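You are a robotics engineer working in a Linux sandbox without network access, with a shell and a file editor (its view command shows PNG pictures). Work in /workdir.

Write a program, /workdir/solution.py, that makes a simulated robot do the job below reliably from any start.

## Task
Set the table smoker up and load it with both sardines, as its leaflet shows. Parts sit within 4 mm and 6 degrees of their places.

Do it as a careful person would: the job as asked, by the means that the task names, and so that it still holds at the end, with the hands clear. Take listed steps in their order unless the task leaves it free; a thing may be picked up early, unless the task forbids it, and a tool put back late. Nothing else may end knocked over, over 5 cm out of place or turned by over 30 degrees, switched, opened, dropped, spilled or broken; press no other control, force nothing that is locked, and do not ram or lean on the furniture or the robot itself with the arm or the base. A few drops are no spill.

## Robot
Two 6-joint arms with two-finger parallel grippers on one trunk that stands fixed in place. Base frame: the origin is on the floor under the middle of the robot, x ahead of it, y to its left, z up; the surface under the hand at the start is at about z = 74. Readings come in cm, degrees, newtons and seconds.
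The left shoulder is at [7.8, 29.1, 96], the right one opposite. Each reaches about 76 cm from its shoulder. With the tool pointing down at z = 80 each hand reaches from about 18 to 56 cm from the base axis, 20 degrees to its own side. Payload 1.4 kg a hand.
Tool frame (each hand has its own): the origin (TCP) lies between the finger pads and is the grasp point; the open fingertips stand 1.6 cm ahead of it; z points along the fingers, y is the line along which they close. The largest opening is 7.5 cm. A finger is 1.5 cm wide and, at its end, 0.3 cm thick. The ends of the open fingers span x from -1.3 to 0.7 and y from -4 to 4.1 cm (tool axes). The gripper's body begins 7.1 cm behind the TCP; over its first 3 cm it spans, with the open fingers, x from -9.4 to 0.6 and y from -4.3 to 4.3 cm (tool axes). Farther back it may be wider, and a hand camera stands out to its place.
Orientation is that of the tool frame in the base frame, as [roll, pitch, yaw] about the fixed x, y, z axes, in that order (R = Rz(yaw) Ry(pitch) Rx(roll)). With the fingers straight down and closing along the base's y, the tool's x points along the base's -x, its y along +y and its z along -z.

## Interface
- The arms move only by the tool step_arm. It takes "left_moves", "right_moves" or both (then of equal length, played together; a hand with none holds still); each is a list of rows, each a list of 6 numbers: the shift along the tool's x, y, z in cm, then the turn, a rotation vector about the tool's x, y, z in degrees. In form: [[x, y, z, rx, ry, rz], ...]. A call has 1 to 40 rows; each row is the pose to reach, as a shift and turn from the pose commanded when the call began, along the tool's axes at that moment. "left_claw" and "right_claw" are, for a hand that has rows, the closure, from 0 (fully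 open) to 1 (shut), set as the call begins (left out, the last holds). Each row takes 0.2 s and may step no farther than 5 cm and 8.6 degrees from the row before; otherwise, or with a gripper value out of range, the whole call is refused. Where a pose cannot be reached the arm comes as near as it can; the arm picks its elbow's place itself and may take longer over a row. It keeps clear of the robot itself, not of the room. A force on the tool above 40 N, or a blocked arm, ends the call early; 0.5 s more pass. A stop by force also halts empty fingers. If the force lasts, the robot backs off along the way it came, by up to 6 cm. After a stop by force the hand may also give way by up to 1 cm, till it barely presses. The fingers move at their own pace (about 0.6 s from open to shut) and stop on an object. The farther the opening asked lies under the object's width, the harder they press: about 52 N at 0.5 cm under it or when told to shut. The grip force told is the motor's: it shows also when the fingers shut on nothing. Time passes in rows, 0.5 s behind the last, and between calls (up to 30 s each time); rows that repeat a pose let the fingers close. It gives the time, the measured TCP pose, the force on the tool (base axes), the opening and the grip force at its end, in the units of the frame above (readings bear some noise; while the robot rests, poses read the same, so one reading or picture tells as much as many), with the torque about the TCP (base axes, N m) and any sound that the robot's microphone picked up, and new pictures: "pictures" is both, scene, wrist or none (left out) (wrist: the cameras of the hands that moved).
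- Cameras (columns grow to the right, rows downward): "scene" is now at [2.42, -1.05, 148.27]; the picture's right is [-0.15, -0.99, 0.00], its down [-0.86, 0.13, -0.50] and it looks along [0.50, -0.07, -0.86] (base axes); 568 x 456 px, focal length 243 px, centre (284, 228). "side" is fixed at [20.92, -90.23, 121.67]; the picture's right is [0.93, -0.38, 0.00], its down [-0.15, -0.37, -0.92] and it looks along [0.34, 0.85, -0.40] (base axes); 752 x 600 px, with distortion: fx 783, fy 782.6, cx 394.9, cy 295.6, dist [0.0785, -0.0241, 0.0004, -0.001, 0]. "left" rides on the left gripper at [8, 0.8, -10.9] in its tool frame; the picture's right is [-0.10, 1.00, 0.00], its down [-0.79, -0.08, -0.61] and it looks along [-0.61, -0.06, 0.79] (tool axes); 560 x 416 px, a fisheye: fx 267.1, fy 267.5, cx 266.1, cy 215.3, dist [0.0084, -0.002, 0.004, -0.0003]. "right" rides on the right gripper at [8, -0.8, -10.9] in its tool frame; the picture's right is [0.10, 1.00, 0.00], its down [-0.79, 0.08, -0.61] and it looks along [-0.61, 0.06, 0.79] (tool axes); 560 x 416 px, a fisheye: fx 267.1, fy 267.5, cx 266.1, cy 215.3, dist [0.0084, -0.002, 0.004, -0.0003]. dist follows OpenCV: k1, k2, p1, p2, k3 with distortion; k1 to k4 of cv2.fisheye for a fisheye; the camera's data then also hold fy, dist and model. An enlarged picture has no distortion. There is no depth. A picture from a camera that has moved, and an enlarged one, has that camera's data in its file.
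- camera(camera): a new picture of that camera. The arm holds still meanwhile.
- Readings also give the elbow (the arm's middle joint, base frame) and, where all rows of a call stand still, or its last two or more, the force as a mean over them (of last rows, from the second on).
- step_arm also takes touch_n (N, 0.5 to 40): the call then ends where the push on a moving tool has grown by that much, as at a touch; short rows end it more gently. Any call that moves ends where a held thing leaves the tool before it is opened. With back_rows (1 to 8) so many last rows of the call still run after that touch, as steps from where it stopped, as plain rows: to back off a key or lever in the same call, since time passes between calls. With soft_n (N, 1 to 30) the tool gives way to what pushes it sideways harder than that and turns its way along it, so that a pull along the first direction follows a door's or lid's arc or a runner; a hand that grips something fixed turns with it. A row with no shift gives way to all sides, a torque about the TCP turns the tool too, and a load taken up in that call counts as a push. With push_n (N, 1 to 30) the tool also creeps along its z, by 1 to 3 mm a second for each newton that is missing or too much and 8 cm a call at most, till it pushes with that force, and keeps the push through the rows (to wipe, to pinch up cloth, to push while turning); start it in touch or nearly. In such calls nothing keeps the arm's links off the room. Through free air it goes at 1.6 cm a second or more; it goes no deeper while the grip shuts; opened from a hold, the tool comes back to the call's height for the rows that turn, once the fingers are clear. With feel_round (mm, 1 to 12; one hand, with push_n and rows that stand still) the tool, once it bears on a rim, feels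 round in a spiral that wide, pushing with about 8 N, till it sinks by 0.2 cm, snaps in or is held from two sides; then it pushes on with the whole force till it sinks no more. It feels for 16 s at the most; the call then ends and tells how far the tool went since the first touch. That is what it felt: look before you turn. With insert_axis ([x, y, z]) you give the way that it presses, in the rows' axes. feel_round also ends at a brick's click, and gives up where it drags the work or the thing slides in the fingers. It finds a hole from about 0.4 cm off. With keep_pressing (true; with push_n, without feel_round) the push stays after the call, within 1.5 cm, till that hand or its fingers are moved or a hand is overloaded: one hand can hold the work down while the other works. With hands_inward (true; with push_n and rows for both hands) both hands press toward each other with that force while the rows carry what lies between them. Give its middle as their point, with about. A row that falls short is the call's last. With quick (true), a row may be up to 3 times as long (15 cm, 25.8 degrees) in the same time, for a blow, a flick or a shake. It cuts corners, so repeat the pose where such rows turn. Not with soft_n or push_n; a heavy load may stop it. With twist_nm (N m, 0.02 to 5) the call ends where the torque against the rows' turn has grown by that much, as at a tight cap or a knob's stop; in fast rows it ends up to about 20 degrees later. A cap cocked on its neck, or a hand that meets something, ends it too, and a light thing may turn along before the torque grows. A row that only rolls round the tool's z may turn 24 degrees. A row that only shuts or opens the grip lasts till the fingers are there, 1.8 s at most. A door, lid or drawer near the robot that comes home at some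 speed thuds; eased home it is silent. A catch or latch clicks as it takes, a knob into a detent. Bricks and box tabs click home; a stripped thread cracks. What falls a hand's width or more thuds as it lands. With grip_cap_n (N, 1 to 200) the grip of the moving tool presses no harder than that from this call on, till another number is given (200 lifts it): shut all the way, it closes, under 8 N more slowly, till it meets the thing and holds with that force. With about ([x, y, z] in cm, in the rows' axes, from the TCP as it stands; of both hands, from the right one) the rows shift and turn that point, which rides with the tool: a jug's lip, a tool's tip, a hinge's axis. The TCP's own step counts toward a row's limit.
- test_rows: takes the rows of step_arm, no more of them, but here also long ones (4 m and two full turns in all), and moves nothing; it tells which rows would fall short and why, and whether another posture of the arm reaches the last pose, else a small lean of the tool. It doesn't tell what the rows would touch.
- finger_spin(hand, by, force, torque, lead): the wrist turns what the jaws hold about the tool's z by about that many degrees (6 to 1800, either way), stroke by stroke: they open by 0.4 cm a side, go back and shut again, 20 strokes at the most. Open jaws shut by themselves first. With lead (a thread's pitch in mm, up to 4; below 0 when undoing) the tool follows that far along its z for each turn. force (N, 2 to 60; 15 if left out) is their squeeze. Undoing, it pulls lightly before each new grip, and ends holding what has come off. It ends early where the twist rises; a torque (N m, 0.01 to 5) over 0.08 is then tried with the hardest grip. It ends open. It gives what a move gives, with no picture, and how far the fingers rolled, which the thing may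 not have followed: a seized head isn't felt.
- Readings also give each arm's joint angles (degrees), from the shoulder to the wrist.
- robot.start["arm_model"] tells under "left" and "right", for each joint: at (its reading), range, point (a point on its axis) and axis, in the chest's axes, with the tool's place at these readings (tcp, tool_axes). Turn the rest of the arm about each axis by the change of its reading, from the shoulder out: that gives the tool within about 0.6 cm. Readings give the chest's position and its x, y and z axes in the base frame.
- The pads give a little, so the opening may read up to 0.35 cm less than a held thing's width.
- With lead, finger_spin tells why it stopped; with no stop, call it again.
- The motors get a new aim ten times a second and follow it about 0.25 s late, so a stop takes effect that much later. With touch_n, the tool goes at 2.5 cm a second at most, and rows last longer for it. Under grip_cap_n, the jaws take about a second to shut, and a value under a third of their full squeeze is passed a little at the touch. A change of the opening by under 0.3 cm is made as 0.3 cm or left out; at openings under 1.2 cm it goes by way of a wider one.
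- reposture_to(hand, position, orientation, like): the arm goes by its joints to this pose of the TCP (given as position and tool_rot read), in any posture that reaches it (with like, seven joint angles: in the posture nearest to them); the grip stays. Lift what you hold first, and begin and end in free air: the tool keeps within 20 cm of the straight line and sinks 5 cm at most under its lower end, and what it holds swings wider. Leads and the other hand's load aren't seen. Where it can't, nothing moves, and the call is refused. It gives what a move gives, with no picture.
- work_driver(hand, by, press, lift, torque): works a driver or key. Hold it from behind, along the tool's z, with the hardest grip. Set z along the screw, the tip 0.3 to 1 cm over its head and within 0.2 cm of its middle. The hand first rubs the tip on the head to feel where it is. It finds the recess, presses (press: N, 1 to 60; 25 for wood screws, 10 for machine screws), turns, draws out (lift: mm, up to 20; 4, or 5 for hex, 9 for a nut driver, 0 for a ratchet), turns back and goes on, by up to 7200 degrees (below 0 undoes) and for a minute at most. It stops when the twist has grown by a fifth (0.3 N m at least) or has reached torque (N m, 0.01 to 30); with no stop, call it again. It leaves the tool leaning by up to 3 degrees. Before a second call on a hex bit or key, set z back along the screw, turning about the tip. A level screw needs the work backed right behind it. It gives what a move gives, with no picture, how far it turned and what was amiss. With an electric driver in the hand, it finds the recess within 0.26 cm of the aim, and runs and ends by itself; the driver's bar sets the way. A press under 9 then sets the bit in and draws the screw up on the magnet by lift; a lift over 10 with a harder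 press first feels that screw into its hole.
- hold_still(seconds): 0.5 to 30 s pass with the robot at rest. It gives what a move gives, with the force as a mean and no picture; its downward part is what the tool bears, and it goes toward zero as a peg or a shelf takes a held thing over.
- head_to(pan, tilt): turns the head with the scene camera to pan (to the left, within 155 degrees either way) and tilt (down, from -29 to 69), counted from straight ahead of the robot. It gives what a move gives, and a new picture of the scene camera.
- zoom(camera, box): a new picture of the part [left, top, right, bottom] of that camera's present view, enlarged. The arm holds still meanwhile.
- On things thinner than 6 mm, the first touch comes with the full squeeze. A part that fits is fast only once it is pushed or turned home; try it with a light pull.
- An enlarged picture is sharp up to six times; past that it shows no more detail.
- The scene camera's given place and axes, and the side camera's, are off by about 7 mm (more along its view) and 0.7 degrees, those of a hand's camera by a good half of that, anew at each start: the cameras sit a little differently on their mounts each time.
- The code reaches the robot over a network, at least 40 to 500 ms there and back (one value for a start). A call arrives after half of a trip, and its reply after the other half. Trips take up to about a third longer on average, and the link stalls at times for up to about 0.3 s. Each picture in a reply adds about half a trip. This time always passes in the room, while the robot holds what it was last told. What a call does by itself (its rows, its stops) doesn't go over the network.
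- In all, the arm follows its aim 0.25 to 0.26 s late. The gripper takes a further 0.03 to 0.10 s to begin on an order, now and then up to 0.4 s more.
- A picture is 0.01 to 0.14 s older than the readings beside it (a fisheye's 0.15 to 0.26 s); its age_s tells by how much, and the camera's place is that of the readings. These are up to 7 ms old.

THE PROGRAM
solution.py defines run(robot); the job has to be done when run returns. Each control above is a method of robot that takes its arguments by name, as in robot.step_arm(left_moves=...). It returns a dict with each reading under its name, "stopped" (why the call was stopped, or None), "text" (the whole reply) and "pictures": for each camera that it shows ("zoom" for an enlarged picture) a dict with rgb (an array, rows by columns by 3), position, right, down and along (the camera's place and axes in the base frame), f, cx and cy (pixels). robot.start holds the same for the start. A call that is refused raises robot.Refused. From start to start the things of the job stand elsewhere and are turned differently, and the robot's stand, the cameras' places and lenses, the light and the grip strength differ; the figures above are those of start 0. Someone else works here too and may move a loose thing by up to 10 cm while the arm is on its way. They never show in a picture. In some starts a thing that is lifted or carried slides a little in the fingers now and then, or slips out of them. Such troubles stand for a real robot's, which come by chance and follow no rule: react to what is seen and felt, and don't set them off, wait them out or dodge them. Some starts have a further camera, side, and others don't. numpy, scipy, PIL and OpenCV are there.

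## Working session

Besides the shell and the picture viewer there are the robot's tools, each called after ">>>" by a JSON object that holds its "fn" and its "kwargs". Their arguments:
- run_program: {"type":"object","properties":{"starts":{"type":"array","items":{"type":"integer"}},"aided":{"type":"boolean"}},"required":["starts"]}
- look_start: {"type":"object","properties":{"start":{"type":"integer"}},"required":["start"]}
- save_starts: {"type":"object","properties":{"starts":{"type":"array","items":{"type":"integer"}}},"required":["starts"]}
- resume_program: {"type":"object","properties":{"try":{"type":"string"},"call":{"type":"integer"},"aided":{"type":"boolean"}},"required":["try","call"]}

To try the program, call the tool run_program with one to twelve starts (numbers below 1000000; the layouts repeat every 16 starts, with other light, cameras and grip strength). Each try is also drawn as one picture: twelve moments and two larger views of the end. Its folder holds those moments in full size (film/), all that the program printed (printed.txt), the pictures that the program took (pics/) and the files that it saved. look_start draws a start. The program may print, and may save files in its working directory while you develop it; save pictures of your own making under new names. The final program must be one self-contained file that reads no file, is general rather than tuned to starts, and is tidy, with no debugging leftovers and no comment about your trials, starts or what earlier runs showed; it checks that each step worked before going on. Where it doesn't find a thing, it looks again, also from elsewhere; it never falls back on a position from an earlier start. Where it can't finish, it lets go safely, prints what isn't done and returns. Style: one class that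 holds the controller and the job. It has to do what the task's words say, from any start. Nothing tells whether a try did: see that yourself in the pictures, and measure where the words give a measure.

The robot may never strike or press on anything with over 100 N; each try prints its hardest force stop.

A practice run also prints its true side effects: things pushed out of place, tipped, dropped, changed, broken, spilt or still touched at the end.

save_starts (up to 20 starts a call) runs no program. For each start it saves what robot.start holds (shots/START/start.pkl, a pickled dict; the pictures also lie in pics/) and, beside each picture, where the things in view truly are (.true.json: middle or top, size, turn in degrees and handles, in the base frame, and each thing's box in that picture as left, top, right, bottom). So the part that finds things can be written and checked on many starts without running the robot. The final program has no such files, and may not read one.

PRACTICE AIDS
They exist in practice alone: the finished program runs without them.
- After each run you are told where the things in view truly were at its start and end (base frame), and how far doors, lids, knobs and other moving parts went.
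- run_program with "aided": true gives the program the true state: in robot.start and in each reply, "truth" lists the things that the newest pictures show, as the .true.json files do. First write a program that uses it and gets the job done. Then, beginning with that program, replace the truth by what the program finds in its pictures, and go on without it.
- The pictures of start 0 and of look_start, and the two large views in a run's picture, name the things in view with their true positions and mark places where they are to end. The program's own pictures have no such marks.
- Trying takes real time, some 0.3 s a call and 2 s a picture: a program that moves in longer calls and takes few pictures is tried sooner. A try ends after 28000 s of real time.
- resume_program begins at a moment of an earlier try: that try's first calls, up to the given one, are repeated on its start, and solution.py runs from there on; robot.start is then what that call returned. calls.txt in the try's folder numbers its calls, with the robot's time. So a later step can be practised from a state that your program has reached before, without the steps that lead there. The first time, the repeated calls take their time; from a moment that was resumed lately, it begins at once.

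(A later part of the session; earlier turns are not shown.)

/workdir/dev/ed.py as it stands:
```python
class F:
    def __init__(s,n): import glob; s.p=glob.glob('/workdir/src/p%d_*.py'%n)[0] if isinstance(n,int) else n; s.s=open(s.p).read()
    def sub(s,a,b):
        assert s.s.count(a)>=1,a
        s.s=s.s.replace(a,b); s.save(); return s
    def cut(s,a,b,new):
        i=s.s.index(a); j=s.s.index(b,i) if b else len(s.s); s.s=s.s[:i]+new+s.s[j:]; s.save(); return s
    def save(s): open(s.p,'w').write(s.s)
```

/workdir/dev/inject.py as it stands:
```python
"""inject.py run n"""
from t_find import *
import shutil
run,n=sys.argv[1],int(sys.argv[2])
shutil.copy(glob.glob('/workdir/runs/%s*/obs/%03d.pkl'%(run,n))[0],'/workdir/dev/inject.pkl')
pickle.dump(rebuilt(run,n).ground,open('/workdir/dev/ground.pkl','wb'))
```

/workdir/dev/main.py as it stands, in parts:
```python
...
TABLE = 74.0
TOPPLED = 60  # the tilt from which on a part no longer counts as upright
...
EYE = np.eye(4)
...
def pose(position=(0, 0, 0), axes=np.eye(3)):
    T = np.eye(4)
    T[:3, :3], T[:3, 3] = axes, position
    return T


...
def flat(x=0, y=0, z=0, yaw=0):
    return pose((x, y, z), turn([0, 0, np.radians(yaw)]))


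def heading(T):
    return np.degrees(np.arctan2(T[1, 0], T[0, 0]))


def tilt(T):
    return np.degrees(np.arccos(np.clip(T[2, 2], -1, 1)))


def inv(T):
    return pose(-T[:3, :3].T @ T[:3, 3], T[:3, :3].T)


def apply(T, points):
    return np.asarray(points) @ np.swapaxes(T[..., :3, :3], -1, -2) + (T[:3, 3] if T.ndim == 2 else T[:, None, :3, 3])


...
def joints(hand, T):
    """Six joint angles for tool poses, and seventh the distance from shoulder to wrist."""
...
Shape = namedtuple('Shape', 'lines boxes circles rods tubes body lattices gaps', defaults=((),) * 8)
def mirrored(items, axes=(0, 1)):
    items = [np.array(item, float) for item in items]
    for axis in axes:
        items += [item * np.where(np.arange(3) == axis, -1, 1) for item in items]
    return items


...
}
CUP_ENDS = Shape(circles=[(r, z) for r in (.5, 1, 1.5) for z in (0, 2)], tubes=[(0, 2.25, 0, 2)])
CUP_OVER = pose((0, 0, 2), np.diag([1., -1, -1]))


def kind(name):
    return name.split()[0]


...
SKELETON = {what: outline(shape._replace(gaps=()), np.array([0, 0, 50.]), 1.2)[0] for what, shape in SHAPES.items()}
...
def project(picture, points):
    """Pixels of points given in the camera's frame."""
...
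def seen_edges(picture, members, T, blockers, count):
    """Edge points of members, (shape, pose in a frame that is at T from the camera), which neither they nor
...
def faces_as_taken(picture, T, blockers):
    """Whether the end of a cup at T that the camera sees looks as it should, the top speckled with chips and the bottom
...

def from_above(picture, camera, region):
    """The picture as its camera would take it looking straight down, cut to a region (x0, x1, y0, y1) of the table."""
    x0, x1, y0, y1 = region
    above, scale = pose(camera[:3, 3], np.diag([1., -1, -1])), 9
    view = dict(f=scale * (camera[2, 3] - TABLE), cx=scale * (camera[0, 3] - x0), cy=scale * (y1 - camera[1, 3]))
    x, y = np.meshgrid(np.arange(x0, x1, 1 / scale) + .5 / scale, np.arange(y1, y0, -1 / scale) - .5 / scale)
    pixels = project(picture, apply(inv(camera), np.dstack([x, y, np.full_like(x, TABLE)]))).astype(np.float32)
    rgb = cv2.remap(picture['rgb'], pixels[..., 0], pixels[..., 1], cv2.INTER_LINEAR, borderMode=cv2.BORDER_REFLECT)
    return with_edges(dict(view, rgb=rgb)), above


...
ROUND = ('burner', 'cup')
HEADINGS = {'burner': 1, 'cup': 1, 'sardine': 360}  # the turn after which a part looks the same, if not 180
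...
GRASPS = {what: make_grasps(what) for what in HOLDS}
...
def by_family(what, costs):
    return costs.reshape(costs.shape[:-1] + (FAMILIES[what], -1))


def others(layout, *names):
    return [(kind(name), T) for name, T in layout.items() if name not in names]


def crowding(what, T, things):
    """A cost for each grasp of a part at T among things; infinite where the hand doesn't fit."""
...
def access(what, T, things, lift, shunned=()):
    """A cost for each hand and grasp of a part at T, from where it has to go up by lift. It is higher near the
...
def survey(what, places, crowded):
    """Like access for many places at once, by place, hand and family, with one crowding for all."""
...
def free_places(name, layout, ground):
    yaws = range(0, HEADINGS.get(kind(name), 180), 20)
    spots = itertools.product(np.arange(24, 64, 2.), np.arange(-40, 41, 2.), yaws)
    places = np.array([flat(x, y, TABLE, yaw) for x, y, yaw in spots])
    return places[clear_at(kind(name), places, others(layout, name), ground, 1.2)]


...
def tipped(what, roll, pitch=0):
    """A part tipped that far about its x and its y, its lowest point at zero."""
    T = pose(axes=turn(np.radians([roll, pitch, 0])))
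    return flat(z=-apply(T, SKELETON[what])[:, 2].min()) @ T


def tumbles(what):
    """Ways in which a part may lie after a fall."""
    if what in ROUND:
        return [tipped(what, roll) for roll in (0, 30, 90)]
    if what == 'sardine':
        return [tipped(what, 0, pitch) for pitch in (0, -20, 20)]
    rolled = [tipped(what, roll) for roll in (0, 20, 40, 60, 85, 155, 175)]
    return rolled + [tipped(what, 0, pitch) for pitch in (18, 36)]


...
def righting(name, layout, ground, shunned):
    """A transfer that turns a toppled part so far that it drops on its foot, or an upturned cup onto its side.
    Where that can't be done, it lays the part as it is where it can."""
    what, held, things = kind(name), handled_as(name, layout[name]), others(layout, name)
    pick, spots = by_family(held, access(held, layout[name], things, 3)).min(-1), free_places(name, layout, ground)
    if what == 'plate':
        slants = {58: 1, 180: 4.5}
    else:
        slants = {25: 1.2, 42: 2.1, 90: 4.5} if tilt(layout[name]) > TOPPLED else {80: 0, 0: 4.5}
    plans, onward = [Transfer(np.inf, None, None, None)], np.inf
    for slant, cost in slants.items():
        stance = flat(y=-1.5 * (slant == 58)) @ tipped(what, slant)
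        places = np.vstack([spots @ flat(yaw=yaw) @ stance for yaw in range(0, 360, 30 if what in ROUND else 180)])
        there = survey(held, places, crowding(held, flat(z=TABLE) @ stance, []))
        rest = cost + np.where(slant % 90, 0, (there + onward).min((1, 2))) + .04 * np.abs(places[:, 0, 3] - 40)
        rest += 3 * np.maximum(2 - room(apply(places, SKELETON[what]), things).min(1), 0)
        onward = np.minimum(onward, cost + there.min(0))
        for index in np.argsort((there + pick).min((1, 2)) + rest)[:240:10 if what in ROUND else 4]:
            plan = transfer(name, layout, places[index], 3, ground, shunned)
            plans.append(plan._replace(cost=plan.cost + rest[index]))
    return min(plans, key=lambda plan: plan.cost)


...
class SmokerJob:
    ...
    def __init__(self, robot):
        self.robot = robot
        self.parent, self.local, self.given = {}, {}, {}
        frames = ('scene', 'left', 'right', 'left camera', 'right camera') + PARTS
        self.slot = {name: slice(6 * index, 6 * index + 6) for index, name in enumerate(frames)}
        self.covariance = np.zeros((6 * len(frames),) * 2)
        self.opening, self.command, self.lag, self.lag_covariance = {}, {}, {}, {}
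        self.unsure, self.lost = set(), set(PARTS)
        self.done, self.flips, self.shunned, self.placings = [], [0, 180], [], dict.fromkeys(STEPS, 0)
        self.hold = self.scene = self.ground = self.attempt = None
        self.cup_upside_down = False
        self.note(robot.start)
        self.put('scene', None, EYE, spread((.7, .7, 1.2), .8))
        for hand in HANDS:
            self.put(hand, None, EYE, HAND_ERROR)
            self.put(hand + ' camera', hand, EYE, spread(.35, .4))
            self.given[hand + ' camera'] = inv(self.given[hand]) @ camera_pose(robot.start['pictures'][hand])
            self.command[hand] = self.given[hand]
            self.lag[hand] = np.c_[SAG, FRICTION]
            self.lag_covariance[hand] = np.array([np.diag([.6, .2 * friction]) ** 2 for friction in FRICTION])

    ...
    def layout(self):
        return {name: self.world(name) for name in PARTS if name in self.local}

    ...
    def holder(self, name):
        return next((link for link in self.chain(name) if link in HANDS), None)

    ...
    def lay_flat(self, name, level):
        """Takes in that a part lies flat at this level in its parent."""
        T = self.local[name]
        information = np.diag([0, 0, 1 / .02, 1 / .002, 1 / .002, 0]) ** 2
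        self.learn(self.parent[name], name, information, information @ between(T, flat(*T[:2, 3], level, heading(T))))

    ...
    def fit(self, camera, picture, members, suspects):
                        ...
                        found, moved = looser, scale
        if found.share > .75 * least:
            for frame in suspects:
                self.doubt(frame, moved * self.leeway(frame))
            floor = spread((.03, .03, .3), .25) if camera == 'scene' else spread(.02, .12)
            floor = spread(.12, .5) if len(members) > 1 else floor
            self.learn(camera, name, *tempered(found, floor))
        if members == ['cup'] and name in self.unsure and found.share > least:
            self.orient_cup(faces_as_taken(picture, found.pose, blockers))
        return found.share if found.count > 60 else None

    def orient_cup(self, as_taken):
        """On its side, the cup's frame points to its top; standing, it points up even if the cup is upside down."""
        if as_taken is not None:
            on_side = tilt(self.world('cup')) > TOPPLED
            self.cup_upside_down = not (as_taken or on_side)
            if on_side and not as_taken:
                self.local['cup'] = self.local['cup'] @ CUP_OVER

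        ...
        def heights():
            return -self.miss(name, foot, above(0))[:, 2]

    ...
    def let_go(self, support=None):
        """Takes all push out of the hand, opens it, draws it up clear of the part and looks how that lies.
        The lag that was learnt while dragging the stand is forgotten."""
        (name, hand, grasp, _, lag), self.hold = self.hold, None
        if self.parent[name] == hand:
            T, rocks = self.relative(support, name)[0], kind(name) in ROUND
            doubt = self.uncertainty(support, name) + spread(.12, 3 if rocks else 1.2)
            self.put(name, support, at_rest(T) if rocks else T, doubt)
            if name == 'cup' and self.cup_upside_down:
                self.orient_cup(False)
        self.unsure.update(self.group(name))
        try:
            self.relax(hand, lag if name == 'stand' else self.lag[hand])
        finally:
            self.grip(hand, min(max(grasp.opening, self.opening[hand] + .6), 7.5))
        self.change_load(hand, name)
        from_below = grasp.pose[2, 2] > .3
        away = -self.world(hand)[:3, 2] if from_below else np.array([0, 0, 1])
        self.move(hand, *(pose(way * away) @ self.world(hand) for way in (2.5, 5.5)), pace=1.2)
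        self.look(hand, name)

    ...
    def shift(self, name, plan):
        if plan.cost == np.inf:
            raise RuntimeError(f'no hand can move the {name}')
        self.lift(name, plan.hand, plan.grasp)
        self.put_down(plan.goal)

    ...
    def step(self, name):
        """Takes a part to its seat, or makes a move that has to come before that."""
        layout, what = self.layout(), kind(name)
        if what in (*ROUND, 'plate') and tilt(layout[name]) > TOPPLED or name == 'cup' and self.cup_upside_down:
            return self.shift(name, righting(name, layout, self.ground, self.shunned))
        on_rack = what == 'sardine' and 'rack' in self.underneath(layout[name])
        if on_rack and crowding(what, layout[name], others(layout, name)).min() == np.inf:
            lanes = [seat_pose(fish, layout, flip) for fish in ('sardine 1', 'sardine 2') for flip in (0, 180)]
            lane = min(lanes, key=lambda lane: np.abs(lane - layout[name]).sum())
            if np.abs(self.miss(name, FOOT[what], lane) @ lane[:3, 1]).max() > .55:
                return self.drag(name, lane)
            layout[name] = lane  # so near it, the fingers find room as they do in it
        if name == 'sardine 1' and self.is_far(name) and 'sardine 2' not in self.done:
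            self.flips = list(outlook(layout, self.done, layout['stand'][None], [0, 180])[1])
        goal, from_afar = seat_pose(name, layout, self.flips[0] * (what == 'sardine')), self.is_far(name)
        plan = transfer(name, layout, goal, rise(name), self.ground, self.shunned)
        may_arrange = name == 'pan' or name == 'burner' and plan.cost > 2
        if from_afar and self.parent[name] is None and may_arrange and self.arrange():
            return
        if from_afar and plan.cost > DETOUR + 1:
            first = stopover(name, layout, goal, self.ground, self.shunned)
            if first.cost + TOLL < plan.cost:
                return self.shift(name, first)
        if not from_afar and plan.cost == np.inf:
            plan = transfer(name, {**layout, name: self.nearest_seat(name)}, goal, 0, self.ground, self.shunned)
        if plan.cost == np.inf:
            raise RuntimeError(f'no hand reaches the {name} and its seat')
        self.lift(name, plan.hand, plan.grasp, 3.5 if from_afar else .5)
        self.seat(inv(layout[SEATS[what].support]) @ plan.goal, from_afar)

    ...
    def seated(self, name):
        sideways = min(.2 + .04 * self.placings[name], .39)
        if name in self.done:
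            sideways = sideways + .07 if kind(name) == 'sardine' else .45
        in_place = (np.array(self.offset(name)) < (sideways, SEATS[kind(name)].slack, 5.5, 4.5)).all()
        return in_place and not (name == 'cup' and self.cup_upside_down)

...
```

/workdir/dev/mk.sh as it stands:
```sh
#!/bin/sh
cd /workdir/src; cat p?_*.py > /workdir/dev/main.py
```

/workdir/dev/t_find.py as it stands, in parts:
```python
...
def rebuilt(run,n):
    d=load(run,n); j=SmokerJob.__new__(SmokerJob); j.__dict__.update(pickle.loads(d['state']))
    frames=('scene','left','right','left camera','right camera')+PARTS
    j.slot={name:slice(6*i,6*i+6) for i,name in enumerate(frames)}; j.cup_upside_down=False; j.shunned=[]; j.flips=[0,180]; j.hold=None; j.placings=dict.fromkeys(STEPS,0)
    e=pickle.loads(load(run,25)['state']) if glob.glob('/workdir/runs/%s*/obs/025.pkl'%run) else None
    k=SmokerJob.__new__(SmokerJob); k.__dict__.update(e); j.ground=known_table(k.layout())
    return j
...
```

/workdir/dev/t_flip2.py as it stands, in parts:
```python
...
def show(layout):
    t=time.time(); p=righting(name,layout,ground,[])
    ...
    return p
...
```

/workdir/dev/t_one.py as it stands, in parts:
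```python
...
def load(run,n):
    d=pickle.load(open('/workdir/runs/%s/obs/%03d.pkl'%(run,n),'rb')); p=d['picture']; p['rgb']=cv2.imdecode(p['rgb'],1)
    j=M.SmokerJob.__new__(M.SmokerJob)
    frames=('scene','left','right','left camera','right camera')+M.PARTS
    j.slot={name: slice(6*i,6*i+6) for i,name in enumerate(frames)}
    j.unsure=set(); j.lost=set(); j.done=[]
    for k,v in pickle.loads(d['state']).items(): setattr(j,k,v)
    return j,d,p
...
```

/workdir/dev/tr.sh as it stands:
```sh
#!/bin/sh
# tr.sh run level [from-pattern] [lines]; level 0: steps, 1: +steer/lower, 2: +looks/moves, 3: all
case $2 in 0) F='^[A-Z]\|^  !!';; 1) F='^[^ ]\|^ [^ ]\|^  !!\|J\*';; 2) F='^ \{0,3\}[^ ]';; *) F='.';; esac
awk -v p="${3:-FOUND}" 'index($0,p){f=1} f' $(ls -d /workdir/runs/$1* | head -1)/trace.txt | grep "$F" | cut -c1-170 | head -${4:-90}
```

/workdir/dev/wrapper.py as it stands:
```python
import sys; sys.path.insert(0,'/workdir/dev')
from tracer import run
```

```bash
cd /workdir/dev; cat > _e.py <<'EOF'
from ed import F
F(2).sub("""tubes=[(0, 2.25, 0, 2)])
""","""tubes=[(0, 2.25, 0, 2)])
FISH_FLANKS = Shape(lines=mirrored([((-4, y, z), (1.5, y, z)) for y, z in ((.6, 1.5), (.85, 1.4))], (1,)))
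""") if "FISH_FLANKS" not in F(2).s else 0
F(3).sub('''def from_above(picture, camera, region):''','''def is_rolled_over(picture, T, blockers):
    """Whether a fish at T has its blue-green back on the wrong side, toward its -y; None if that doesn't show."""
    points = seen_edges(picture, [(FISH_FLANKS, EYE)], T, blockers, 600)[0]
    back = points[:, 1] > 0
    if min(back.sum(), (~back).sum()) < 15:
        return None
    x, y = project(picture, apply(T, points)).round().astype(int).T
    tint = np.log(cv2.blur(picture['rgb'], (3, 3))[y, x] + 30.) @ [-1, .5, .5]
    contrast = np.median(tint[back]) - np.median(tint[~back])
    return contrast < 0 if abs(contrast) > .1 else None


def from_above(picture, camera, region):''')
F(4).sub('''    """A transfer that turns a toppled part so far that it drops on its foot, or an upturned cup onto its side.
    Where that can't be done, it lays the part as it is where it can."""''',
'''    """A transfer that turns a toppled part so far that it drops on its foot, an upturned cup onto its side, or a
    fish that has rolled over head over tail. Where that can't be done, it lays the part as it is where it can."""''').sub('''        slants = {58: 1, 180: 4.5}
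    else:''','''        slants = {58: 1, 180: 4.5}
    elif what == 'sardine':
        slants = {125: 1, 110: 2, -125: 1.5, -110: 2.5, 0: 4.5}
    else:''').sub('''        stance = flat(y=-1.5 * (slant == 58)) @ tipped(what, slant)
''','''        if what == 'sardine':
            stance = flat(-3 * np.sign(slant), 0, .5 * bool(slant)) @ tipped(what, 0, slant)
        else:
            stance = flat(y=-1.5 * (slant == 58)) @ tipped(what, slant)
''')
f=F(5)
f.sub("""        self.cup_upside_down = False
""","""        self.upturned = set()  # the cup and the fish have the same outline either way up
""")
f.sub("""            self.orient_cup(faces_as_taken(picture, found.pose, blockers))
""","""            self.orient_cup(faces_as_taken(picture, found.pose, blockers))
        if kind(name) == 'sardine' and len(members) == 1 and not self.holder(name) and found.share > least:
            self.note_upturned(name, is_rolled_over(picture, found.pose, blockers))
""")
f.sub("""    def orient_cup(self, as_taken):""","""    def note_upturned(self, name, upturned):
        if upturned is not None:
            (self.upturned.add if upturned else self.upturned.discard)(name)

    def orient_cup(self, as_taken):""")
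f.sub("self.cup_upside_down = not (as_taken or on_side)","self.note_upturned('cup', not (as_taken or on_side))")
f.sub("if name == 'cup' and self.cup_upside_down:\n                self.orient","if name == 'cup' and name in self.upturned:\n                self.orient")
f.sub("""        if what in (*ROUND, 'plate') and tilt(layout[name]) > TOPPLED or name == 'cup' and self.cup_upside_down:
            return self.shift(name, righting(name, layout, self.ground, self.shunned))
""","")
f.sub("""            layout[name] = lane  # so near it, the fingers find room as they do in it
""","""            layout[name] = lane  # so near it, the fingers find room as they do in it
        if what in (*ROUND, 'plate') and tilt(layout[name]) > TOPPLED or name in self.upturned:
            return self.shift(name, righting(name, layout, self.ground, self.shunned))
""")
f.sub("return in_place and not (name == 'cup' and self.cup_upside_down)","return in_place and name not in self.upturned")
EOF
python3 _e.py && sh mk.sh; sed -i 's/j.cup_upside_down=False/j.upturned=set()/' t_find.py t_jump.py; sed -i 's/j.unsure=set(); j.lost/j.upturned=set(); j.unsure=set(); j.lost/' t_one.py; grep -n "cup_upside" main.py; sed -n '/^def flat/,/^$/p' main.py
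cat > t_roll.py <<'EOF'
from t_find import *
import main as M
run,n,name=sys.argv[1],int(sys.argv[2]),sys.argv[3]
j=rebuilt(run,n); L=j.layout(); print(L[name][:3,3],heading(L[name]))
for k in range(3):
    t=time.time(); p=righting(name,L,j.ground,[]); 
    if p.cost==np.inf: print('none'); break
    g=p.grasp; G=p.goal@g.pose
    print('%.1fs'%(time.time()-t),'cost %.2f'%p.cost,p.hand,'lean',-round(np.degrees(np.arctan2(g.pose[2,0],-g.pose[2,2]))),g.pose[:3,3],'goal',p.goal[:3,3],'tilt %.0f'%tilt(p.goal),'xaxis',p.goal[:3,0],'q0',joints(p.hand,L[name]@g.pose),'q1',joints(p.hand,G))
    if tilt(p.goal)>45: break
    L[name]=p.goal
EOF
OMP_NUM_THREADS=1 python3 t_roll.py 039_start137 206 "sardine 1"; OMP_NUM_THREADS=1 python3 t_roll.py 039_start137 241 "sardine 1"
```

```text
def flat(x=0, y=0, z=0, yaw=0):
    return pose((x, y, z), turn([0, 0, np.radians(yaw)]))

[41.4  6.4 74.4] -65.15161722710003
18.2s cost 4.29 left lean 45 [-1.8  0.   1.8] goal [53.5 24.6 80.8] tilt 110 xaxis [ 0.2  0.3 -0.9] q0 [-24.6  32.5 128.6 -18.  -27.4  31.2  27.8] q1 [-30.2  60.6  84.7  35.1  65.   89.6  42.1]
[54.3 -9.3 84.7] -142.6177281155198
none
```

```bash
cd /workdir/dev; cat > t_roll2.py <<'EOF'
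from t_find import *
import main as M
j=rebuilt('039_start137',206); L=j.layout(); name='sardine 1'; what='sardine'
things=others(L,name); spots=free_places(name,L,j.ground); print(len(spots))
ln=np.array([-round(np.degrees(np.arctan2(g.pose[2,0],-g.pose[2,2]))) for g in GRASPS[what]]); gx=np.array([g.pose[0,3] for g in GRASPS[what]])
pick=by_family(what,access(what,L[name],things,3)).min(-1)
for slant in (110,115,120,125,130,140,-110,-120,-125):
  for lift in (.3,1.5,3):
    st=flat(-3*np.sign(slant),0,lift)@tipped(what,0,slant)
    cr=crowding(what,flat(z=TABLE)@st,[])
    there=survey(what,spots[::3]@st,cr)
    a=np.unravel_index(there.argmin(),there.shape); t=there+pick; b=np.unravel_index(t.argmin(),t.shape)
    print(slant,lift,'leans',sorted(set(ln[np.isfinite(cr)])),'best there %.2f'%there.min(),ln[a[2]],'%.1f'%gx[a[2]],'with pick %.2f'%t.min(),ln[b[2]],'%.1f'%gx[b[2]])
j=rebuilt('039_start137',241); L=j.layout()
print(crowding(what,L[name],others(L,name)).min(), (inv(L['pan'])@L[name])[:3,3],tilt(L[name]), j.done)
EOF
OMP_NUM_THREADS=1 python3 t_roll2.py | sed 's/np.int64//g'
```

```text
1758
110 0.3 leans [(35), (40), (45), (50)] best there 0.79 40 -2.7 with pick 1.74 45 -1.8
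110 1.5 leans [(25), (30), (35), (40), (45), (50)] best there 0.62 40 -1.7 with pick 1.57 40 -1.7
110 3 leans [(15), (20), (25), (30), (35), (40), (45), (50)] best there 0.63 40 -1.7 with pick 1.57 40 -1.7
115 0.3 leans [(45), (50)] best there 1.06 45 -2.8 with pick inf -10 -2.5
115 1.5 leans [(35), (40), (45), (50)] best there 0.83 45 -1.8 with pick 1.96 45 -1.8
115 3 leans [(20), (25), (30), (35), (40), (45), (50)] best there 0.81 45 -1.8 with pick 1.93 45 -1.8
120 0.3 leans [(50)] best there 1.46 50 -2.9 with pick inf -10 -2.5
120 1.5 leans [(40), (45), (50)] best there 1.13 50 -1.9 with pick inf -10 -2.5
120 3 leans [(30), (35), (40), (45), (50)] best there 1.01 50 -1.9 with pick 2.33 45 -1.8
125 0.3 leans [] best there inf -10 -2.5 with pick inf -10 -2.5
125 1.5 leans [(50)] best there 1.72 50 -2.9 with pick inf -10 -2.5
125 3 leans [(40), (45), (50)] best there 1.37 50 -1.9 with pick 3.51 50 -0.9
130 0.3 leans [] best there inf -10 -2.5 with pick inf -10 -2.5
130 1.5 leans [] best there inf -10 -2.5 with pick inf -10 -2.5
130 3 leans [(45), (50)] best there 1.84 50 -2.9 with pick inf -10 -2.5
140 0.3 leans [] best there inf -10 -2.5 with pick inf -10 -2.5
140 1.5 leans [] best there inf -10 -2.5 with pick inf -10 -2.5
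140 3 leans [] best there inf -10 -2.5 with pick inf -10 -2.5
-110 0.3 leans [(50)] best there 1.19 50 0.5 with pick inf -10 -2.5
-110 1.5 leans [(40), (45), (50)] best there 0.89 45 0.4 with pick inf -10 -2.5
-110 3 leans [(30), (35), (40), (45), (50)] best there 0.66 40 -0.7 with pick inf -10 -2.5
-120 0.3 leans [] best there inf -10 -2.5 with pick inf -10 -2.5
-120 1.5 leans [] best there inf -10 -2.5 with pick inf -10 -2.5
-120 3 leans [(45), (50)] best there 1.16 50 0.5 with pick inf -10 -2.5
-125 0.3 leans [] best there inf -10 -2.5 with pick inf -10 -2.5
-125 1.5 leans [] best there inf -10 -2.5 with pick inf -10 -2.5
-125 3 leans [(50)] best there 1.64 50 0.5 with pick inf -10 -2.5
0.05555555555555555 [ 0.1 -2.9  4.4] 0.3983536441260339 ['burner', 'pan', 'cup', 'plate', 'rack', 'sardine 1']
```

```bash
cd /workdir/dev; cat > t_roll2.py <<'EOF'
from t_find import *
import main as M
name='sardine 1'; what='sardine'
j=rebuilt('039_start137',241); L=j.layout()
for n in L: print(n,L[n][:3,3],heading(L[n]))
things=others(L,name); spots=free_places(name,L,j.ground); print(len(spots))
ln=np.array([-round(np.degrees(np.arctan2(g.pose[2,0],-g.pose[2,2]))) for g in GRASPS[what]])
a=access(what,L[name],things,3); print(a.min(1), [(h,int(ln[i]),round(float(a[h,i]),2)) for h,i in zip(*np.where(np.isfinite(a)))])
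a=access(what,L[name],things,1); print(a.min(1))
EOF
OMP_NUM_THREADS=1 python3 t_roll2.py;  sh tr.sh 039_start137 1 "PICK sardine 1" 60 | cut -c1-200 | tail -32
```

```text
stand [52.3 -7.1 74. ] 38.651452050677776
pan [52.4 -7.1 80.2] 39.22632508508628
lid [39.7 29.6 74. ] 6.349696283956833
plate [52.3 -7.  80.6] 39.34978795396419
burner [52.3 -7.1 74.6] 8.831707908853469
tray [40.3  6.1 74. ] 95.79171224343658
sardine 1 [54.3 -9.3 84.7] -142.6177281155198
sardine 2 [37.5  5.8 74.5] -84.16503827282382
rack [52.4 -7.  84.3] 39.25192797092949
cup [52.4 -7.1 80.6] -50.97291263778066
1756
[inf 0.3] [(np.int64(1), 25, 1.82), (np.int64(1), 30, 1.2), (np.int64(1), 20, 2.74), (np.int64(1), 25, 1.21), (np.int64(1), 30, 1.02), (np.int64(1), 20, 1.17), (np.int64(1), 25, 0.34), (np.int64(1), 30, 1.17)]
[inf 0.3]
 lower sardine 1 2.4 3 [.05 -.02] side 0.06 z[-.19 .04] F [10 5 -0]
 lower sardine 1 0.8 3 [.11 .06] side 0.12 z[-.37 -.15] F [-3 -2 1]
 steer sardine 1 0 [.07 .03] side 0.07 z[-.04 .16]
 lower sardine 1 0.1 2 [.00 -.01] side 0.01 z[.05 .23] F [1 1 6]
 relax right
   #239 s pan*79 sta*77 sar1J*76 [-.21 .05 .14][-3.3 -5.2 3.7] err[-.05 -.03 .10]-0.7
SEATED sardine 1 [.12 .00 .17 1.84] true [0.1 -2.9 -0.1 0.0 167.0] err[-.05 -.02 .11 -1.84]
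PICK sardine 2 right lean 25 [-0.9 0.0 1.9] side -84 t=905
 steer right 1 [.03 -.00] side 0.03 z[.04 .07]
 lower right 0.1 3 [.09 .02] side 0.10 z[-.09 -.05] F [-2 -2 4]
SEAT sardine 2 far [50.6 -4.9 84.6] strain 0.0
 steer sardine 2 1 [-.05 .05] side 0.08 z[-.13 -.05]
 lower sardine 2 2.4 5 [.09 .07] side 0.12 z[-.29 -.03] F [0 -1 2]
 lower sardine 2 0.8 3 [.07 .10] side 0.12 z[-.50 -.24] F [1 1 1]
 steer sardine 2 0 [.10 .07] side 0.12 z[-.35 -.07]
 lower sardine 2 0.1 1 [.06 .01] side 0.06 z[-.13 .15] F [-1 -1 2]
 relax right
SEATED sardine 2 [.02 .02 .08 .13] true [0.0 2.7 0.0 0.0 0.0] err[-.00 .10 .01 .13]
PICK lid left lean 45 [-0.1 -0.3 3.3] side -99 t=983
 steer left 1 [.07 .04] side 0.08 z[-.04 -.01]
 lower left 0.1 7 [.04 -.04] side 0.07 z[.02 .06] F [-2 -0 3]
SEAT lid far [52.4 -7.1 87.3] strain 0.1
   #271 s pan*68 sta*79 lidJ*88 handJ* [.06 -.17 -.17][0.0 0.9 0.4] err[-.11 .37 .41]0.5
 steer lid 6 [.15 -.10] side 0.20 z[-.36 -.07]
 lower lid 0.0 6 [-.13 .20] side 0.24 z[.50 .71] F [-4 3 0]
 relax left
 steer lid 4 [-.16 .07] side 0.18 z[-.21 .05]
 lower lid 0.0 3 [.02 -.01] side 0.02 z[.00 .29] F [4 -3 0]
 relax left
SEATED lid [.12 .01 .29 .31] true [-0.1 -0.2 0.1 0.0 0.0] err[.06 .05 -.04 -.31]
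TROUBLE The smoker is set up and loaded.
END
```

```bash
cd /workdir/dev; cat > _e.py <<'EOF'
from ed import F
F(4).sub("slants = {125: 1, 110: 2, -125: 1.5, -110: 2.5, 0: 4.5}","slants = {115: 1, 110: 1.4, -110: 2.5, 0: 4.5}").sub(
"stance = flat(-3 * np.sign(slant), 0, .5 * bool(slant)) @ tipped(what, 0, slant)","stance = flat(-2 * np.sign(slant), 0, 1) @ tipped(what, 0, slant) if slant else EYE").sub(
"""        places = np.vstack([spots @ flat(yaw=yaw) @ stance for yaw in range(0, 360, 30 if what in ROUND else 180)])
""","""        places = np.vstack([spots @ flat(yaw=yaw) @ stance for yaw in alike(what)])
""").sub("""    places = np.vstack([places @ flat(yaw=yaw) for yaw in range(0, 360, 30 if kind(name) in ROUND else 180)])
""","""    places = np.vstack([places @ flat(yaw=yaw) for yaw in alike(kind(name))])
""").sub('''def resting_place(''','''def alike(what):
    """Turns about the upright after which a part looks the same."""
    return range(0, 360, max(HEADINGS.get(what, 180), 30))


def resting_place(''')
EOF
python3 _e.py && sh mk.sh; python3 -c "
from main import *
print(SKELETON['sardine'].min(0),SKELETON['sardine'].max(0))"; OMP_NUM_THREADS=1 python3 t_roll.py 039_start137 206 "sardine 1"; OMP_NUM_THREADS=1 python3 t_roll.py 039_start137 241 "sardine 1"
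```

```text
[-6.8        -1.30482866  0.75667023] [6.4        1.30482866 0.8       ]
[41.4  6.4 74.4] -65.15161722710003
17.0s cost 3.63 left lean 45 [-1.8  0.   1.8] goal [53.  19.7 81.3] tilt 110 xaxis [ 0.2  0.3 -0.9] q0 [-24.6  32.5 128.6 -18.  -27.4  31.2  27.8] q1 [-35.7  67.3  69.   55.8  64.4  76.6  45.7]
[54.3 -9.3 84.7] -142.6177281155198
13.9s cost 8.22 right lean 25 [0.1 0.  1.9] goal [ 38. -20.  74.] tilt 0 xaxis [ 0.2 -1.   0. ] q0 [ 22.3  47.1  65.2  43.    6.4 -13.7  46.5] q1 [ 12.   31.5 118.8  28.8  25.  -87.7  31.4]
13.3s cost 3.68 left lean 45 [-1.8  0.   1.8] goal [53.  19.7 81.3] tilt 110 xaxis [ 0.2  0.3 -0.9] q0 [-52.8  57.1  80.9   0.4 -18.9  20.   43. ] q1 [-35.7  67.3  69.   55.8  64.4  76.6  45.7]
```

```bash
cd /workdir/dev; python3 inject.py 039_start137 194; cp wrapper.py ../solution.py; sed -n 458,468p ../runs/039_start137/calls.txt
```

```text
458 738.7 s step_arm
459 742.0 s step_arm
460 742.0 s camera
461 748.5 s step_arm
462 749.4 s reposture_to
463 749.4 s zoom
464 750.2 s zoom
465 750.8 s zoom
466 751.3 s zoom
467 751.4 s zoom
468 753.2 s zoom
```

>>> {"fn": "resume_program", "kwargs": {"try": "039_start137", "call": 462, "aided": true}}

```text
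start 137: the program ran to its end; ended at 927 s after 41 calls; force stops 0; side effects: none; picture: runs/040_start137/film.png
truly, at the start (base frame, cm): smoker stand middle [58.1, 1.3, 77.7], turned 97.0 degrees; spirit burner middle [45.1, -7.8, 75.8], turned -102.0 degrees; smoke pan middle [58.0, 28.6, 77.9], turned -94.0 degrees; wood chip cup middle [36.2, -7.9, 75.0], turned 71.0 degrees; drip plate middle [59.9, -22.4, 75.7], turned -3.0 degrees; wire rack middle [42.8, -24.7, 75.5], turned -85.0 degrees; sardine middle [37.6, 5.9, 75.2], turned -84.0 degrees; sardine middle [43.2, 6.5, 75.2], turned -84.0 degrees; smoker lid middle [39.8, 29.5, 75.9], turned -173.0 degrees; wall clamp middle [42.4, -43.3, 76.5], turned 0.0 degrees; wall clamp middle [42.4, -53.7, 76.5], turned 0.0 degrees; end wall middle [47.2, -44.0, 78.5], turned -90.0 degrees; end wall middle [47.2, -53.0, 78.5], turned -90.0 degrees; long wall middle [52.0, -48.5, 78.5], turned -90.0 degrees; draining rack middle [49.6, -48.5, 75.0], turned -90.0 degrees; sardine tray middle [40.4, 6.2, 74.4], turned -84.0 degrees
truly, at the end (base frame, cm): smoker stand middle [52.4, -7.0, 77.7], turned 39.0 degrees; spirit burner middle [52.4, -6.9, 76.4], turned -93.0 degrees; smoke pan middle [52.4, -7.0, 84.1], turned -141.0 degrees; wood chip cup middle [52.4, -6.9, 81.6], turned 21.0 degrees; drip plate middle [52.4, -6.8, 82.3], turned 40.0 degrees; wire rack middle [52.5, -6.9, 85.7], turned -140.0 degrees; sardine middle [37.6, 5.9, 75.2], turned -84.0 degrees; sardine middle [41.8, 6.3, 75.1], turned -63.0 degrees; smoker lid middle [39.8, 29.5, 75.9], turned -173.0 degrees; wall clamp middle [42.4, -43.3, 76.5], turned 0.0 degrees; end wall middle [47.2, -44.0, 78.5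], turned -90.0 degrees; wall clamp middle [42.4, -53.7, 76.5], turned 0.0 degrees; end wall middle [47.2, -53.0, 78.5], turned -90.0 degrees; long wall middle [52.0, -48.5, 78.5], turned -90.0 degrees; draining rack middle [49.6, -48.5, 75.0], turned -90.0 degrees; long wall middle [56.8, -48.5, 78.5], turned -90.0 degrees
done 5 looks 34 real 264 [(752, 'no hand can move sardine 1'), (752, 'no hand can move sardine 1'), (752, 'no hand can move sardine 1'), (752, 'no hand can move sardine 1'), (752, 'no hand can move sardine 1'), (752, 'no hand can move sardine 1'), (752, 'no hand can move sardine 1'), (752, 'no hand can move sardine 1'), (752, 'no hand can move sardine 1'), (752, 'no hand can move sardine 1'), (752, 'Not done: sardine 1, sardine 2, lid')]
```

```bash
cd /workdir/dev; sh tr.sh 040_start137 3 | cut -c1-160 | head -30; cat > t_roll2.py <<'EOF'
from t_find import *
import main as M
name='sardine 1'; what='sardine'
j=rebuilt('040_start137',20+5); L=j.layout(); j.ground=pickle.load(open('ground.pkl','rb'))
for n in L: print(n,L[n][:3,3],heading(L[n]),tilt(L[n]))
print(j.unsure)
things=others(L,name); spots=free_places(name,L,j.ground); print(len(spots))
ln=np.array([-round(np.degrees(np.arctan2(g.pose[2,0],-g.pose[2,2]))) for g in GRASPS[what]])
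a=access(what,L[name],things,3); print(a.min(1), [(int(h),int(ln[i]),round(float(a[h,i]),2)) for h,i in zip(*np.where(np.isfinite(a)))])
print(righting(name,L,j.ground,[]))
EOF
OMP_NUM_THREADS=1 python3 t_roll2.py
```

```text
FOUND sar[42 6]-70 missing 
TROUBLE no hand can move the sardine 1
   #8 s   
   #9 s   
   #10 s sar1*85 [-.02 .01 .12][-0.3 -1.3 0.1] 
TROUBLE no hand can move the sardine 1
   #11 s   
   #12 s   
   #13 s sar1*88 [-.01 .01 .08][-0.2 -0.8 0.1] 
TROUBLE no hand can move the sardine 1
   #14 s   
   #15 s   
   #16 s sar1*86 [-.00 .00 .06][-0.2 -0.6 0.1] 
TROUBLE no hand can move the sardine 1
   #17 s   
   #18 s   
   #19 s sar1*88 [-.00 .00 .04][-0.1 -0.4 0.0] 
TROUBLE no hand can move the sardine 1
   #20 s   
   #21 s   
   #22 s sar1*89 [-.00 .00 .05][-0.1 -0.5 0.0] 
TROUBLE no hand can move the sardine 1
   #23 s   
   #24 s   
   #25 s  [.00 -.00 -.00][-0.0 0.0 -0.0] 
TROUBLE no hand can move the sardine 1
   #26 s   
   #27 s   
   #28 s sar1*91 [.00 -.00 -.01][-0.0 -0.2 0.0] 
TROUBLE no hand can move the sardine 1
stand [52.3 -7.1 74. ] 38.70181423804179 0.005551692662772563
pan [52.4 -7.1 80.2] 39.25195272897428 0.2496825471237015
lid [39.7 29.6 74. ] 6.392401638510367 0.33305424724994837
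plate [52.3 -6.9 80.6] 39.38910233015361 0.20819856166567116
burner [52.3 -7.  74.6] 8.880484740058078 0.03127676317946029
tray [40.2  6.2 74. ] 95.85898824655766 0.09656067079736042
sardine 1 [41.9  6.3 73.6] -66.69412270855028 15.550845324540488
sardine 2 [37.5  5.8 74.4] -84.12130780000737 0.16088208603035745
rack [52.4 -7.  84.3] 39.22724809407037 0.2965089638523096
cup [52.4 -7.1 80.6] -50.931804911750646 0.27812133985164583
{'sardine 1'}
1760
[inf inf] []
Transfer(cost=inf, hand=None, grasp=None, goal=None)
```

```bash
cd /workdir/dev; cat > _e.py <<'EOF'
from ed import F
f=F(5)
f.sub('''        """Takes a part that was let go as lying flat at this level, if it looks so."""
''','''        """Takes a part that was let go as lying flat at this level, if it looks so. Into the table it can't sink."""
''')
f.sub("""        if is_flat and abs(heights.mean()) < slack:
            self.lay_flat(name, level)
            self.unsure.discard(name)
""","""        if is_flat and -slack * (1 if self.parent[name] else 3) < heights.mean() < slack:
            self.lay_flat(name, level)
            self.unsure -= {name} - self.upturned
""")
EOF
python3 _e.py && sh mk.sh; awk 'length>120' main.py
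```

```text
(no output)
```

>>> {"fn": "resume_program", "kwargs": {"try": "039_start137", "call": 462, "aided": true}}

```text
start 137: the program ran to its end; ended at 1501 s after 383 calls; force stops 0; side effects: none; picture: runs/041_start137/film.png
truly, at the start (base frame, cm): smoker stand middle [58.1, 1.3, 77.7], turned 97.0 degrees; spirit burner middle [45.1, -7.8, 75.8], turned -102.0 degrees; smoke pan middle [58.0, 28.6, 77.9], turned -94.0 degrees; wood chip cup middle [36.2, -7.9, 75.0], turned 71.0 degrees; drip plate middle [59.9, -22.4, 75.7], turned -3.0 degrees; wire rack middle [42.8, -24.7, 75.5], turned -85.0 degrees; sardine middle [37.6, 5.9, 75.2], turned -84.0 degrees; sardine middle [43.2, 6.5, 75.2], turned -84.0 degrees; smoker lid middle [39.8, 29.5, 75.9], turned -173.0 degrees; wall clamp middle [42.4, -43.3, 76.5], turned 0.0 degrees; wall clamp middle [42.4, -53.7, 76.5], turned 0.0 degrees; end wall middle [47.2, -44.0, 78.5], turned -90.0 degrees; end wall middle [47.2, -53.0, 78.5], turned -90.0 degrees; long wall middle [52.0, -48.5, 78.5], turned -90.0 degrees; draining rack middle [49.6, -48.5, 75.0], turned -90.0 degrees; sardine tray middle [40.4, 6.2, 74.4], turned -84.0 degrees
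truly, at the end (base frame, cm): smoker stand middle [52.4, -7.0, 77.7], turned 39.0 degrees; spirit burner middle [52.4, -6.9, 76.4], turned -93.0 degrees; smoke pan middle [52.5, -7.0, 84.1], turned -141.0 degrees; wire rack middle [52.6, -7.0, 85.7], turned -141.0 degrees; sardine middle [54.2, -9.3, 85.4], turned 39.0 degrees; sardine middle [50.7, -4.9, 85.4], turned 39.0 degrees; smoker lid middle [52.6, -7.1, 89.2], turned -141.0 degrees; wall clamp middle [42.4, -43.3, 76.5], turned 0.0 degrees; end wall middle [47.2, -44.0, 78.5], turned -90.0 degrees; wall clamp middle [42.4, -53.7, 76.5], turned 0.0 degrees; end wall middle [47.2, -53.0, 78.5], turned -90.0 degrees; long wall middle [52.0, -48.5, 78.5], turned -90.0 degrees; draining rack middle [49.6, -48.5, 75.0], turned -90.0 degrees; long wall middle [56.8, -48.5, 78.5], turned -90.0 degrees; sardine tray middle [40.4, 6.2, 74.4], turned -84.0 degrees; press lid middle [38.1, -72.5, 75.9], turned -90.0 degrees
/workdir/dev/main.py:428: RuntimeWarning: overflow encountered in multiply
  nearest.append(np.minimum(4 * cv2.distanceTransform((~on).astype(np.uint8), cv2.DIST_L2, 3), 255))
done 8 looks 167 real 771 [(752, 'no hand can move sardine 1'), (827, 'put sardine 1'), (964, 'put sardine 1'), (987, 'right  12 (right hand): arm was blocked; comma'), (998, 'put sardine 1'), (1159, 'put sardine 2'), (1342, 'lid is not in hand as it was'), (1356, 'put lid'), (1496, 'The smoker is set up and loaded.')]
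```

```bash
cd /workdir/dev; sh tr.sh 041_start137 3 | grep -v "drive\|->  *\[\|      ->" | cut -c1-170 | head -150; grep SEATED ../runs/041_start137/trace.txt
```

```text
FOUND sar[42 6]-63 missing 
TROUBLE no hand can move the sardine 1
   #6 s   
   #7 s   
   #8 s sar1*92 [-.02 .03 .23][0.5 0.9 -0.1] 
PICK sardine 1 left lean 45 [-1.8 0.0 1.8] side 115 t=752
  move l 26 dq [-43.1 16.5 20.7 -76.3 -23.8 13.3] qerr [-0.1 0.3 0.1 0.1 -0.1 0.0] err [-.21 -.02 -.24] F [-0 0 3]
  grip left 3.3 -> 3.29 0.0
   #9 l sar1J*74 [-.15 -.24 .53][1.4 -0.1 -6.8] 
  move l 8 dq [1.4 10.6 -3.4 -3.0 -3.2 -2.4] qerr [0.2 -0.1 -0.4 0.2 -0.0 -0.1] err [.28 -.02 .22] F [-4 2 2]
   #10 l sar1*66 [.06 -.13 -.01][-0.3 -0.4 -0.9] 
   #11 l sar1*66 [-.04 .00 -.06][0.0 0.0 -0.2] 
 steer left 2 [-.11 .10] side 0.16 z[.05 .06]
 lower left 0.1 3 [-.07 .04] side 0.09 z[.10 .12] F [-3 1 2]
   #12 l sar1*48 [-.02 -.07 .05][0.1 -0.1 -0.1] 
  grip left 0.0 -> 2.67 3.5
  move l 9 dq [0.0 -6.0 -1.2 7.2 -0.0 0.0] qerr [0.1 -0.2 0.3 0.1 -0.0 0.1] err [-.10 .13 -.01] F [-1 -1 -3]
   #13 l sar1*50 [.00 -.00 .00][0.0 -0.0 0.0] 
PUT sardine 1 [53.0 19.7 81.3] 60
  move l 50 dq [-11.6 31.9 -45.8 54.5 92.4 53.4] qerr [-0.1 -2.7 -0.7 -1.0 -0.4 -0.1] err [.69 -.60 2.15] F [-4 4 6]
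   #14 l sar1*67 [-.04 .11 -.05][-0.2 0.2 -1.9] 
   #15 s  [.00 .00 .00][0.0 0.0 0.0] 
  move l 7 dq [-0.3 4.8 -1.1 2.0 1.1 -1.5] qerr [-0.0 -2.9 -2.1 -0.2 -0.0 0.0] err [1.08 -.84 2.95] F [-3 7 9]
   #16 l sar1*61 [.00 .00 -.01][-0.0 0.0 -0.4] 
   #17 s  [.00 .00 .00][0.0 0.0 0.0] 
  move l 9 dq [-0.3 3.6 3.4 -2.3 -0.2 0.8] qerr [0.2 -3.3 -1.9 -1.3 0.1 -0.2] err [1.33 -.78 3.14] F [-3 6 14]
 lower sardine 1 -0.1 3 [-1.56 .90] side 2.21 z[4.41 4.48] F [4 -2 7]
 relax left
  grip left 3.3 -> 3.27 0.0
  move l 12 dq [-0.0 -5.8 -2.6 8.3 0.0 -0.0] qerr [0.1 4.9 0.9 0.3 0.0 0.1] err [-.60 .55 -4.08] F [2 0 -2]
   #18 l sar1*5 [.07 -.20 -.04][0.5 -0.2 0.1] 
  move l 43 dq [53.1 -56.8 31.4 20.5 -63.9 -66.2] qerr [0.1 0.8 2.0 1.5 -0.4 0.3] err [-1.41 -.47 -.85] F [5 0 2]
   #19 s sar1 0  
   #20 s   
   #21 s tra*96 [-.00 .00 -.00][0.0 -0.0 0.0] 
   #22 s sar1*0 [.00 .00 .00][0.0 0.0 0.0] 
   #23 s sar1*47 [-.00 -.00 -.00][-0.0 -0.0 -0.0] 
   #24 s  [.00 .00 -.00][-0.0 0.0 0.0] 
   #25 s  [.00 .00 -.00][-0.0 0.0 0.0] 
   #26 s  [.00 .00 -.00][-0.0 0.0 0.0] 
   #27 s  [.00 .00 -.00][-0.0 0.0 0.0] 
   #28 s  [.00 .00 -.00][-0.0 0.0 0.0] 
   #29 s  [.00 .00 -.00][0.0 0.0 0.0] 
   #30 s sar1*34 [.00 .00 -.00][0.0 0.0 0.0] 
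   #31 s sar1*53 [.21 .31 .02][-0.3 -0.1 -2.0] 
   #32 s sar1*46 [.00 .00 .00][0.0 0.0 0.0] 
  move l 19 dq [-32.5 22.3 -30.1 7.0 0.3 -32.9] qerr [0.0 -1.2 0.2 -0.2 0.4 -0.0] err [.01 .12 .57] F [6 0 2]
   #33 l sar1 0  
   #34 l sar1*60 [.10 .19 .12][0.0 -0.3 0.3] 
   #35 l sar1*77 [-.04 -.10 .46][1.3 3.6 3.0] 
FOUND sar[47 14]28 missing 
  move l 14 dq [31.6 -22.6 30.6 -9.6 -0.4 33.0] qerr [-0.1 0.2 -0.3 0.3 -0.5 0.0] err [.07 -.18 .03] F [4 0 2]
PICK sardine 1 right lean 45 [-1.8 0.0 1.8] side -160 t=917
  move r 38 dq [64.1 56.1 -50.8 -39.1 -4.0 39.4] qerr [0.2 -0.2 0.5 -0.2 -0.4 -0.2] err [-.16 -.02 -.06] F [2 2 2]
  grip right 4.3 -> 4.32 0.1
   #36 r sar1*73 [-.18 -.23 .16][-0.4 0.3 -2.4] 
  move r 9 dq [0.2 3.9 4.0 -8.0 -1.1 -1.5] qerr [-0.1 -0.1 -0.2 0.1 0.2 0.0] err [.13 .04 .25] F [1 2 3]
   #37 r sar1*80 [.05 -.01 .01][-0.1 0.0 0.4] 
   #38 r sar1*73 [-.01 .17 .03][-0.2 -0.1 0.1] 
 steer right 3 [.06 .12] side 0.14 z[-.37 -.34]
SEATED sardine 1 [.12 .03 .14 .03] true [-0.0 2.8 0.0 0.0 0.0] err[.13 -.06 .02 -.03]
SEATED sardine 2 [.07 .03 .16 .12] true [-0.1 -2.9 0.0 0.0 0.0] err[.12 -.03 .04 .12]
SEATED lid [.19 .00 .22 .39] true [0.0 -0.1 0.1 0.0 0.0] err[.07 -.01 -.05 -.39]
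```

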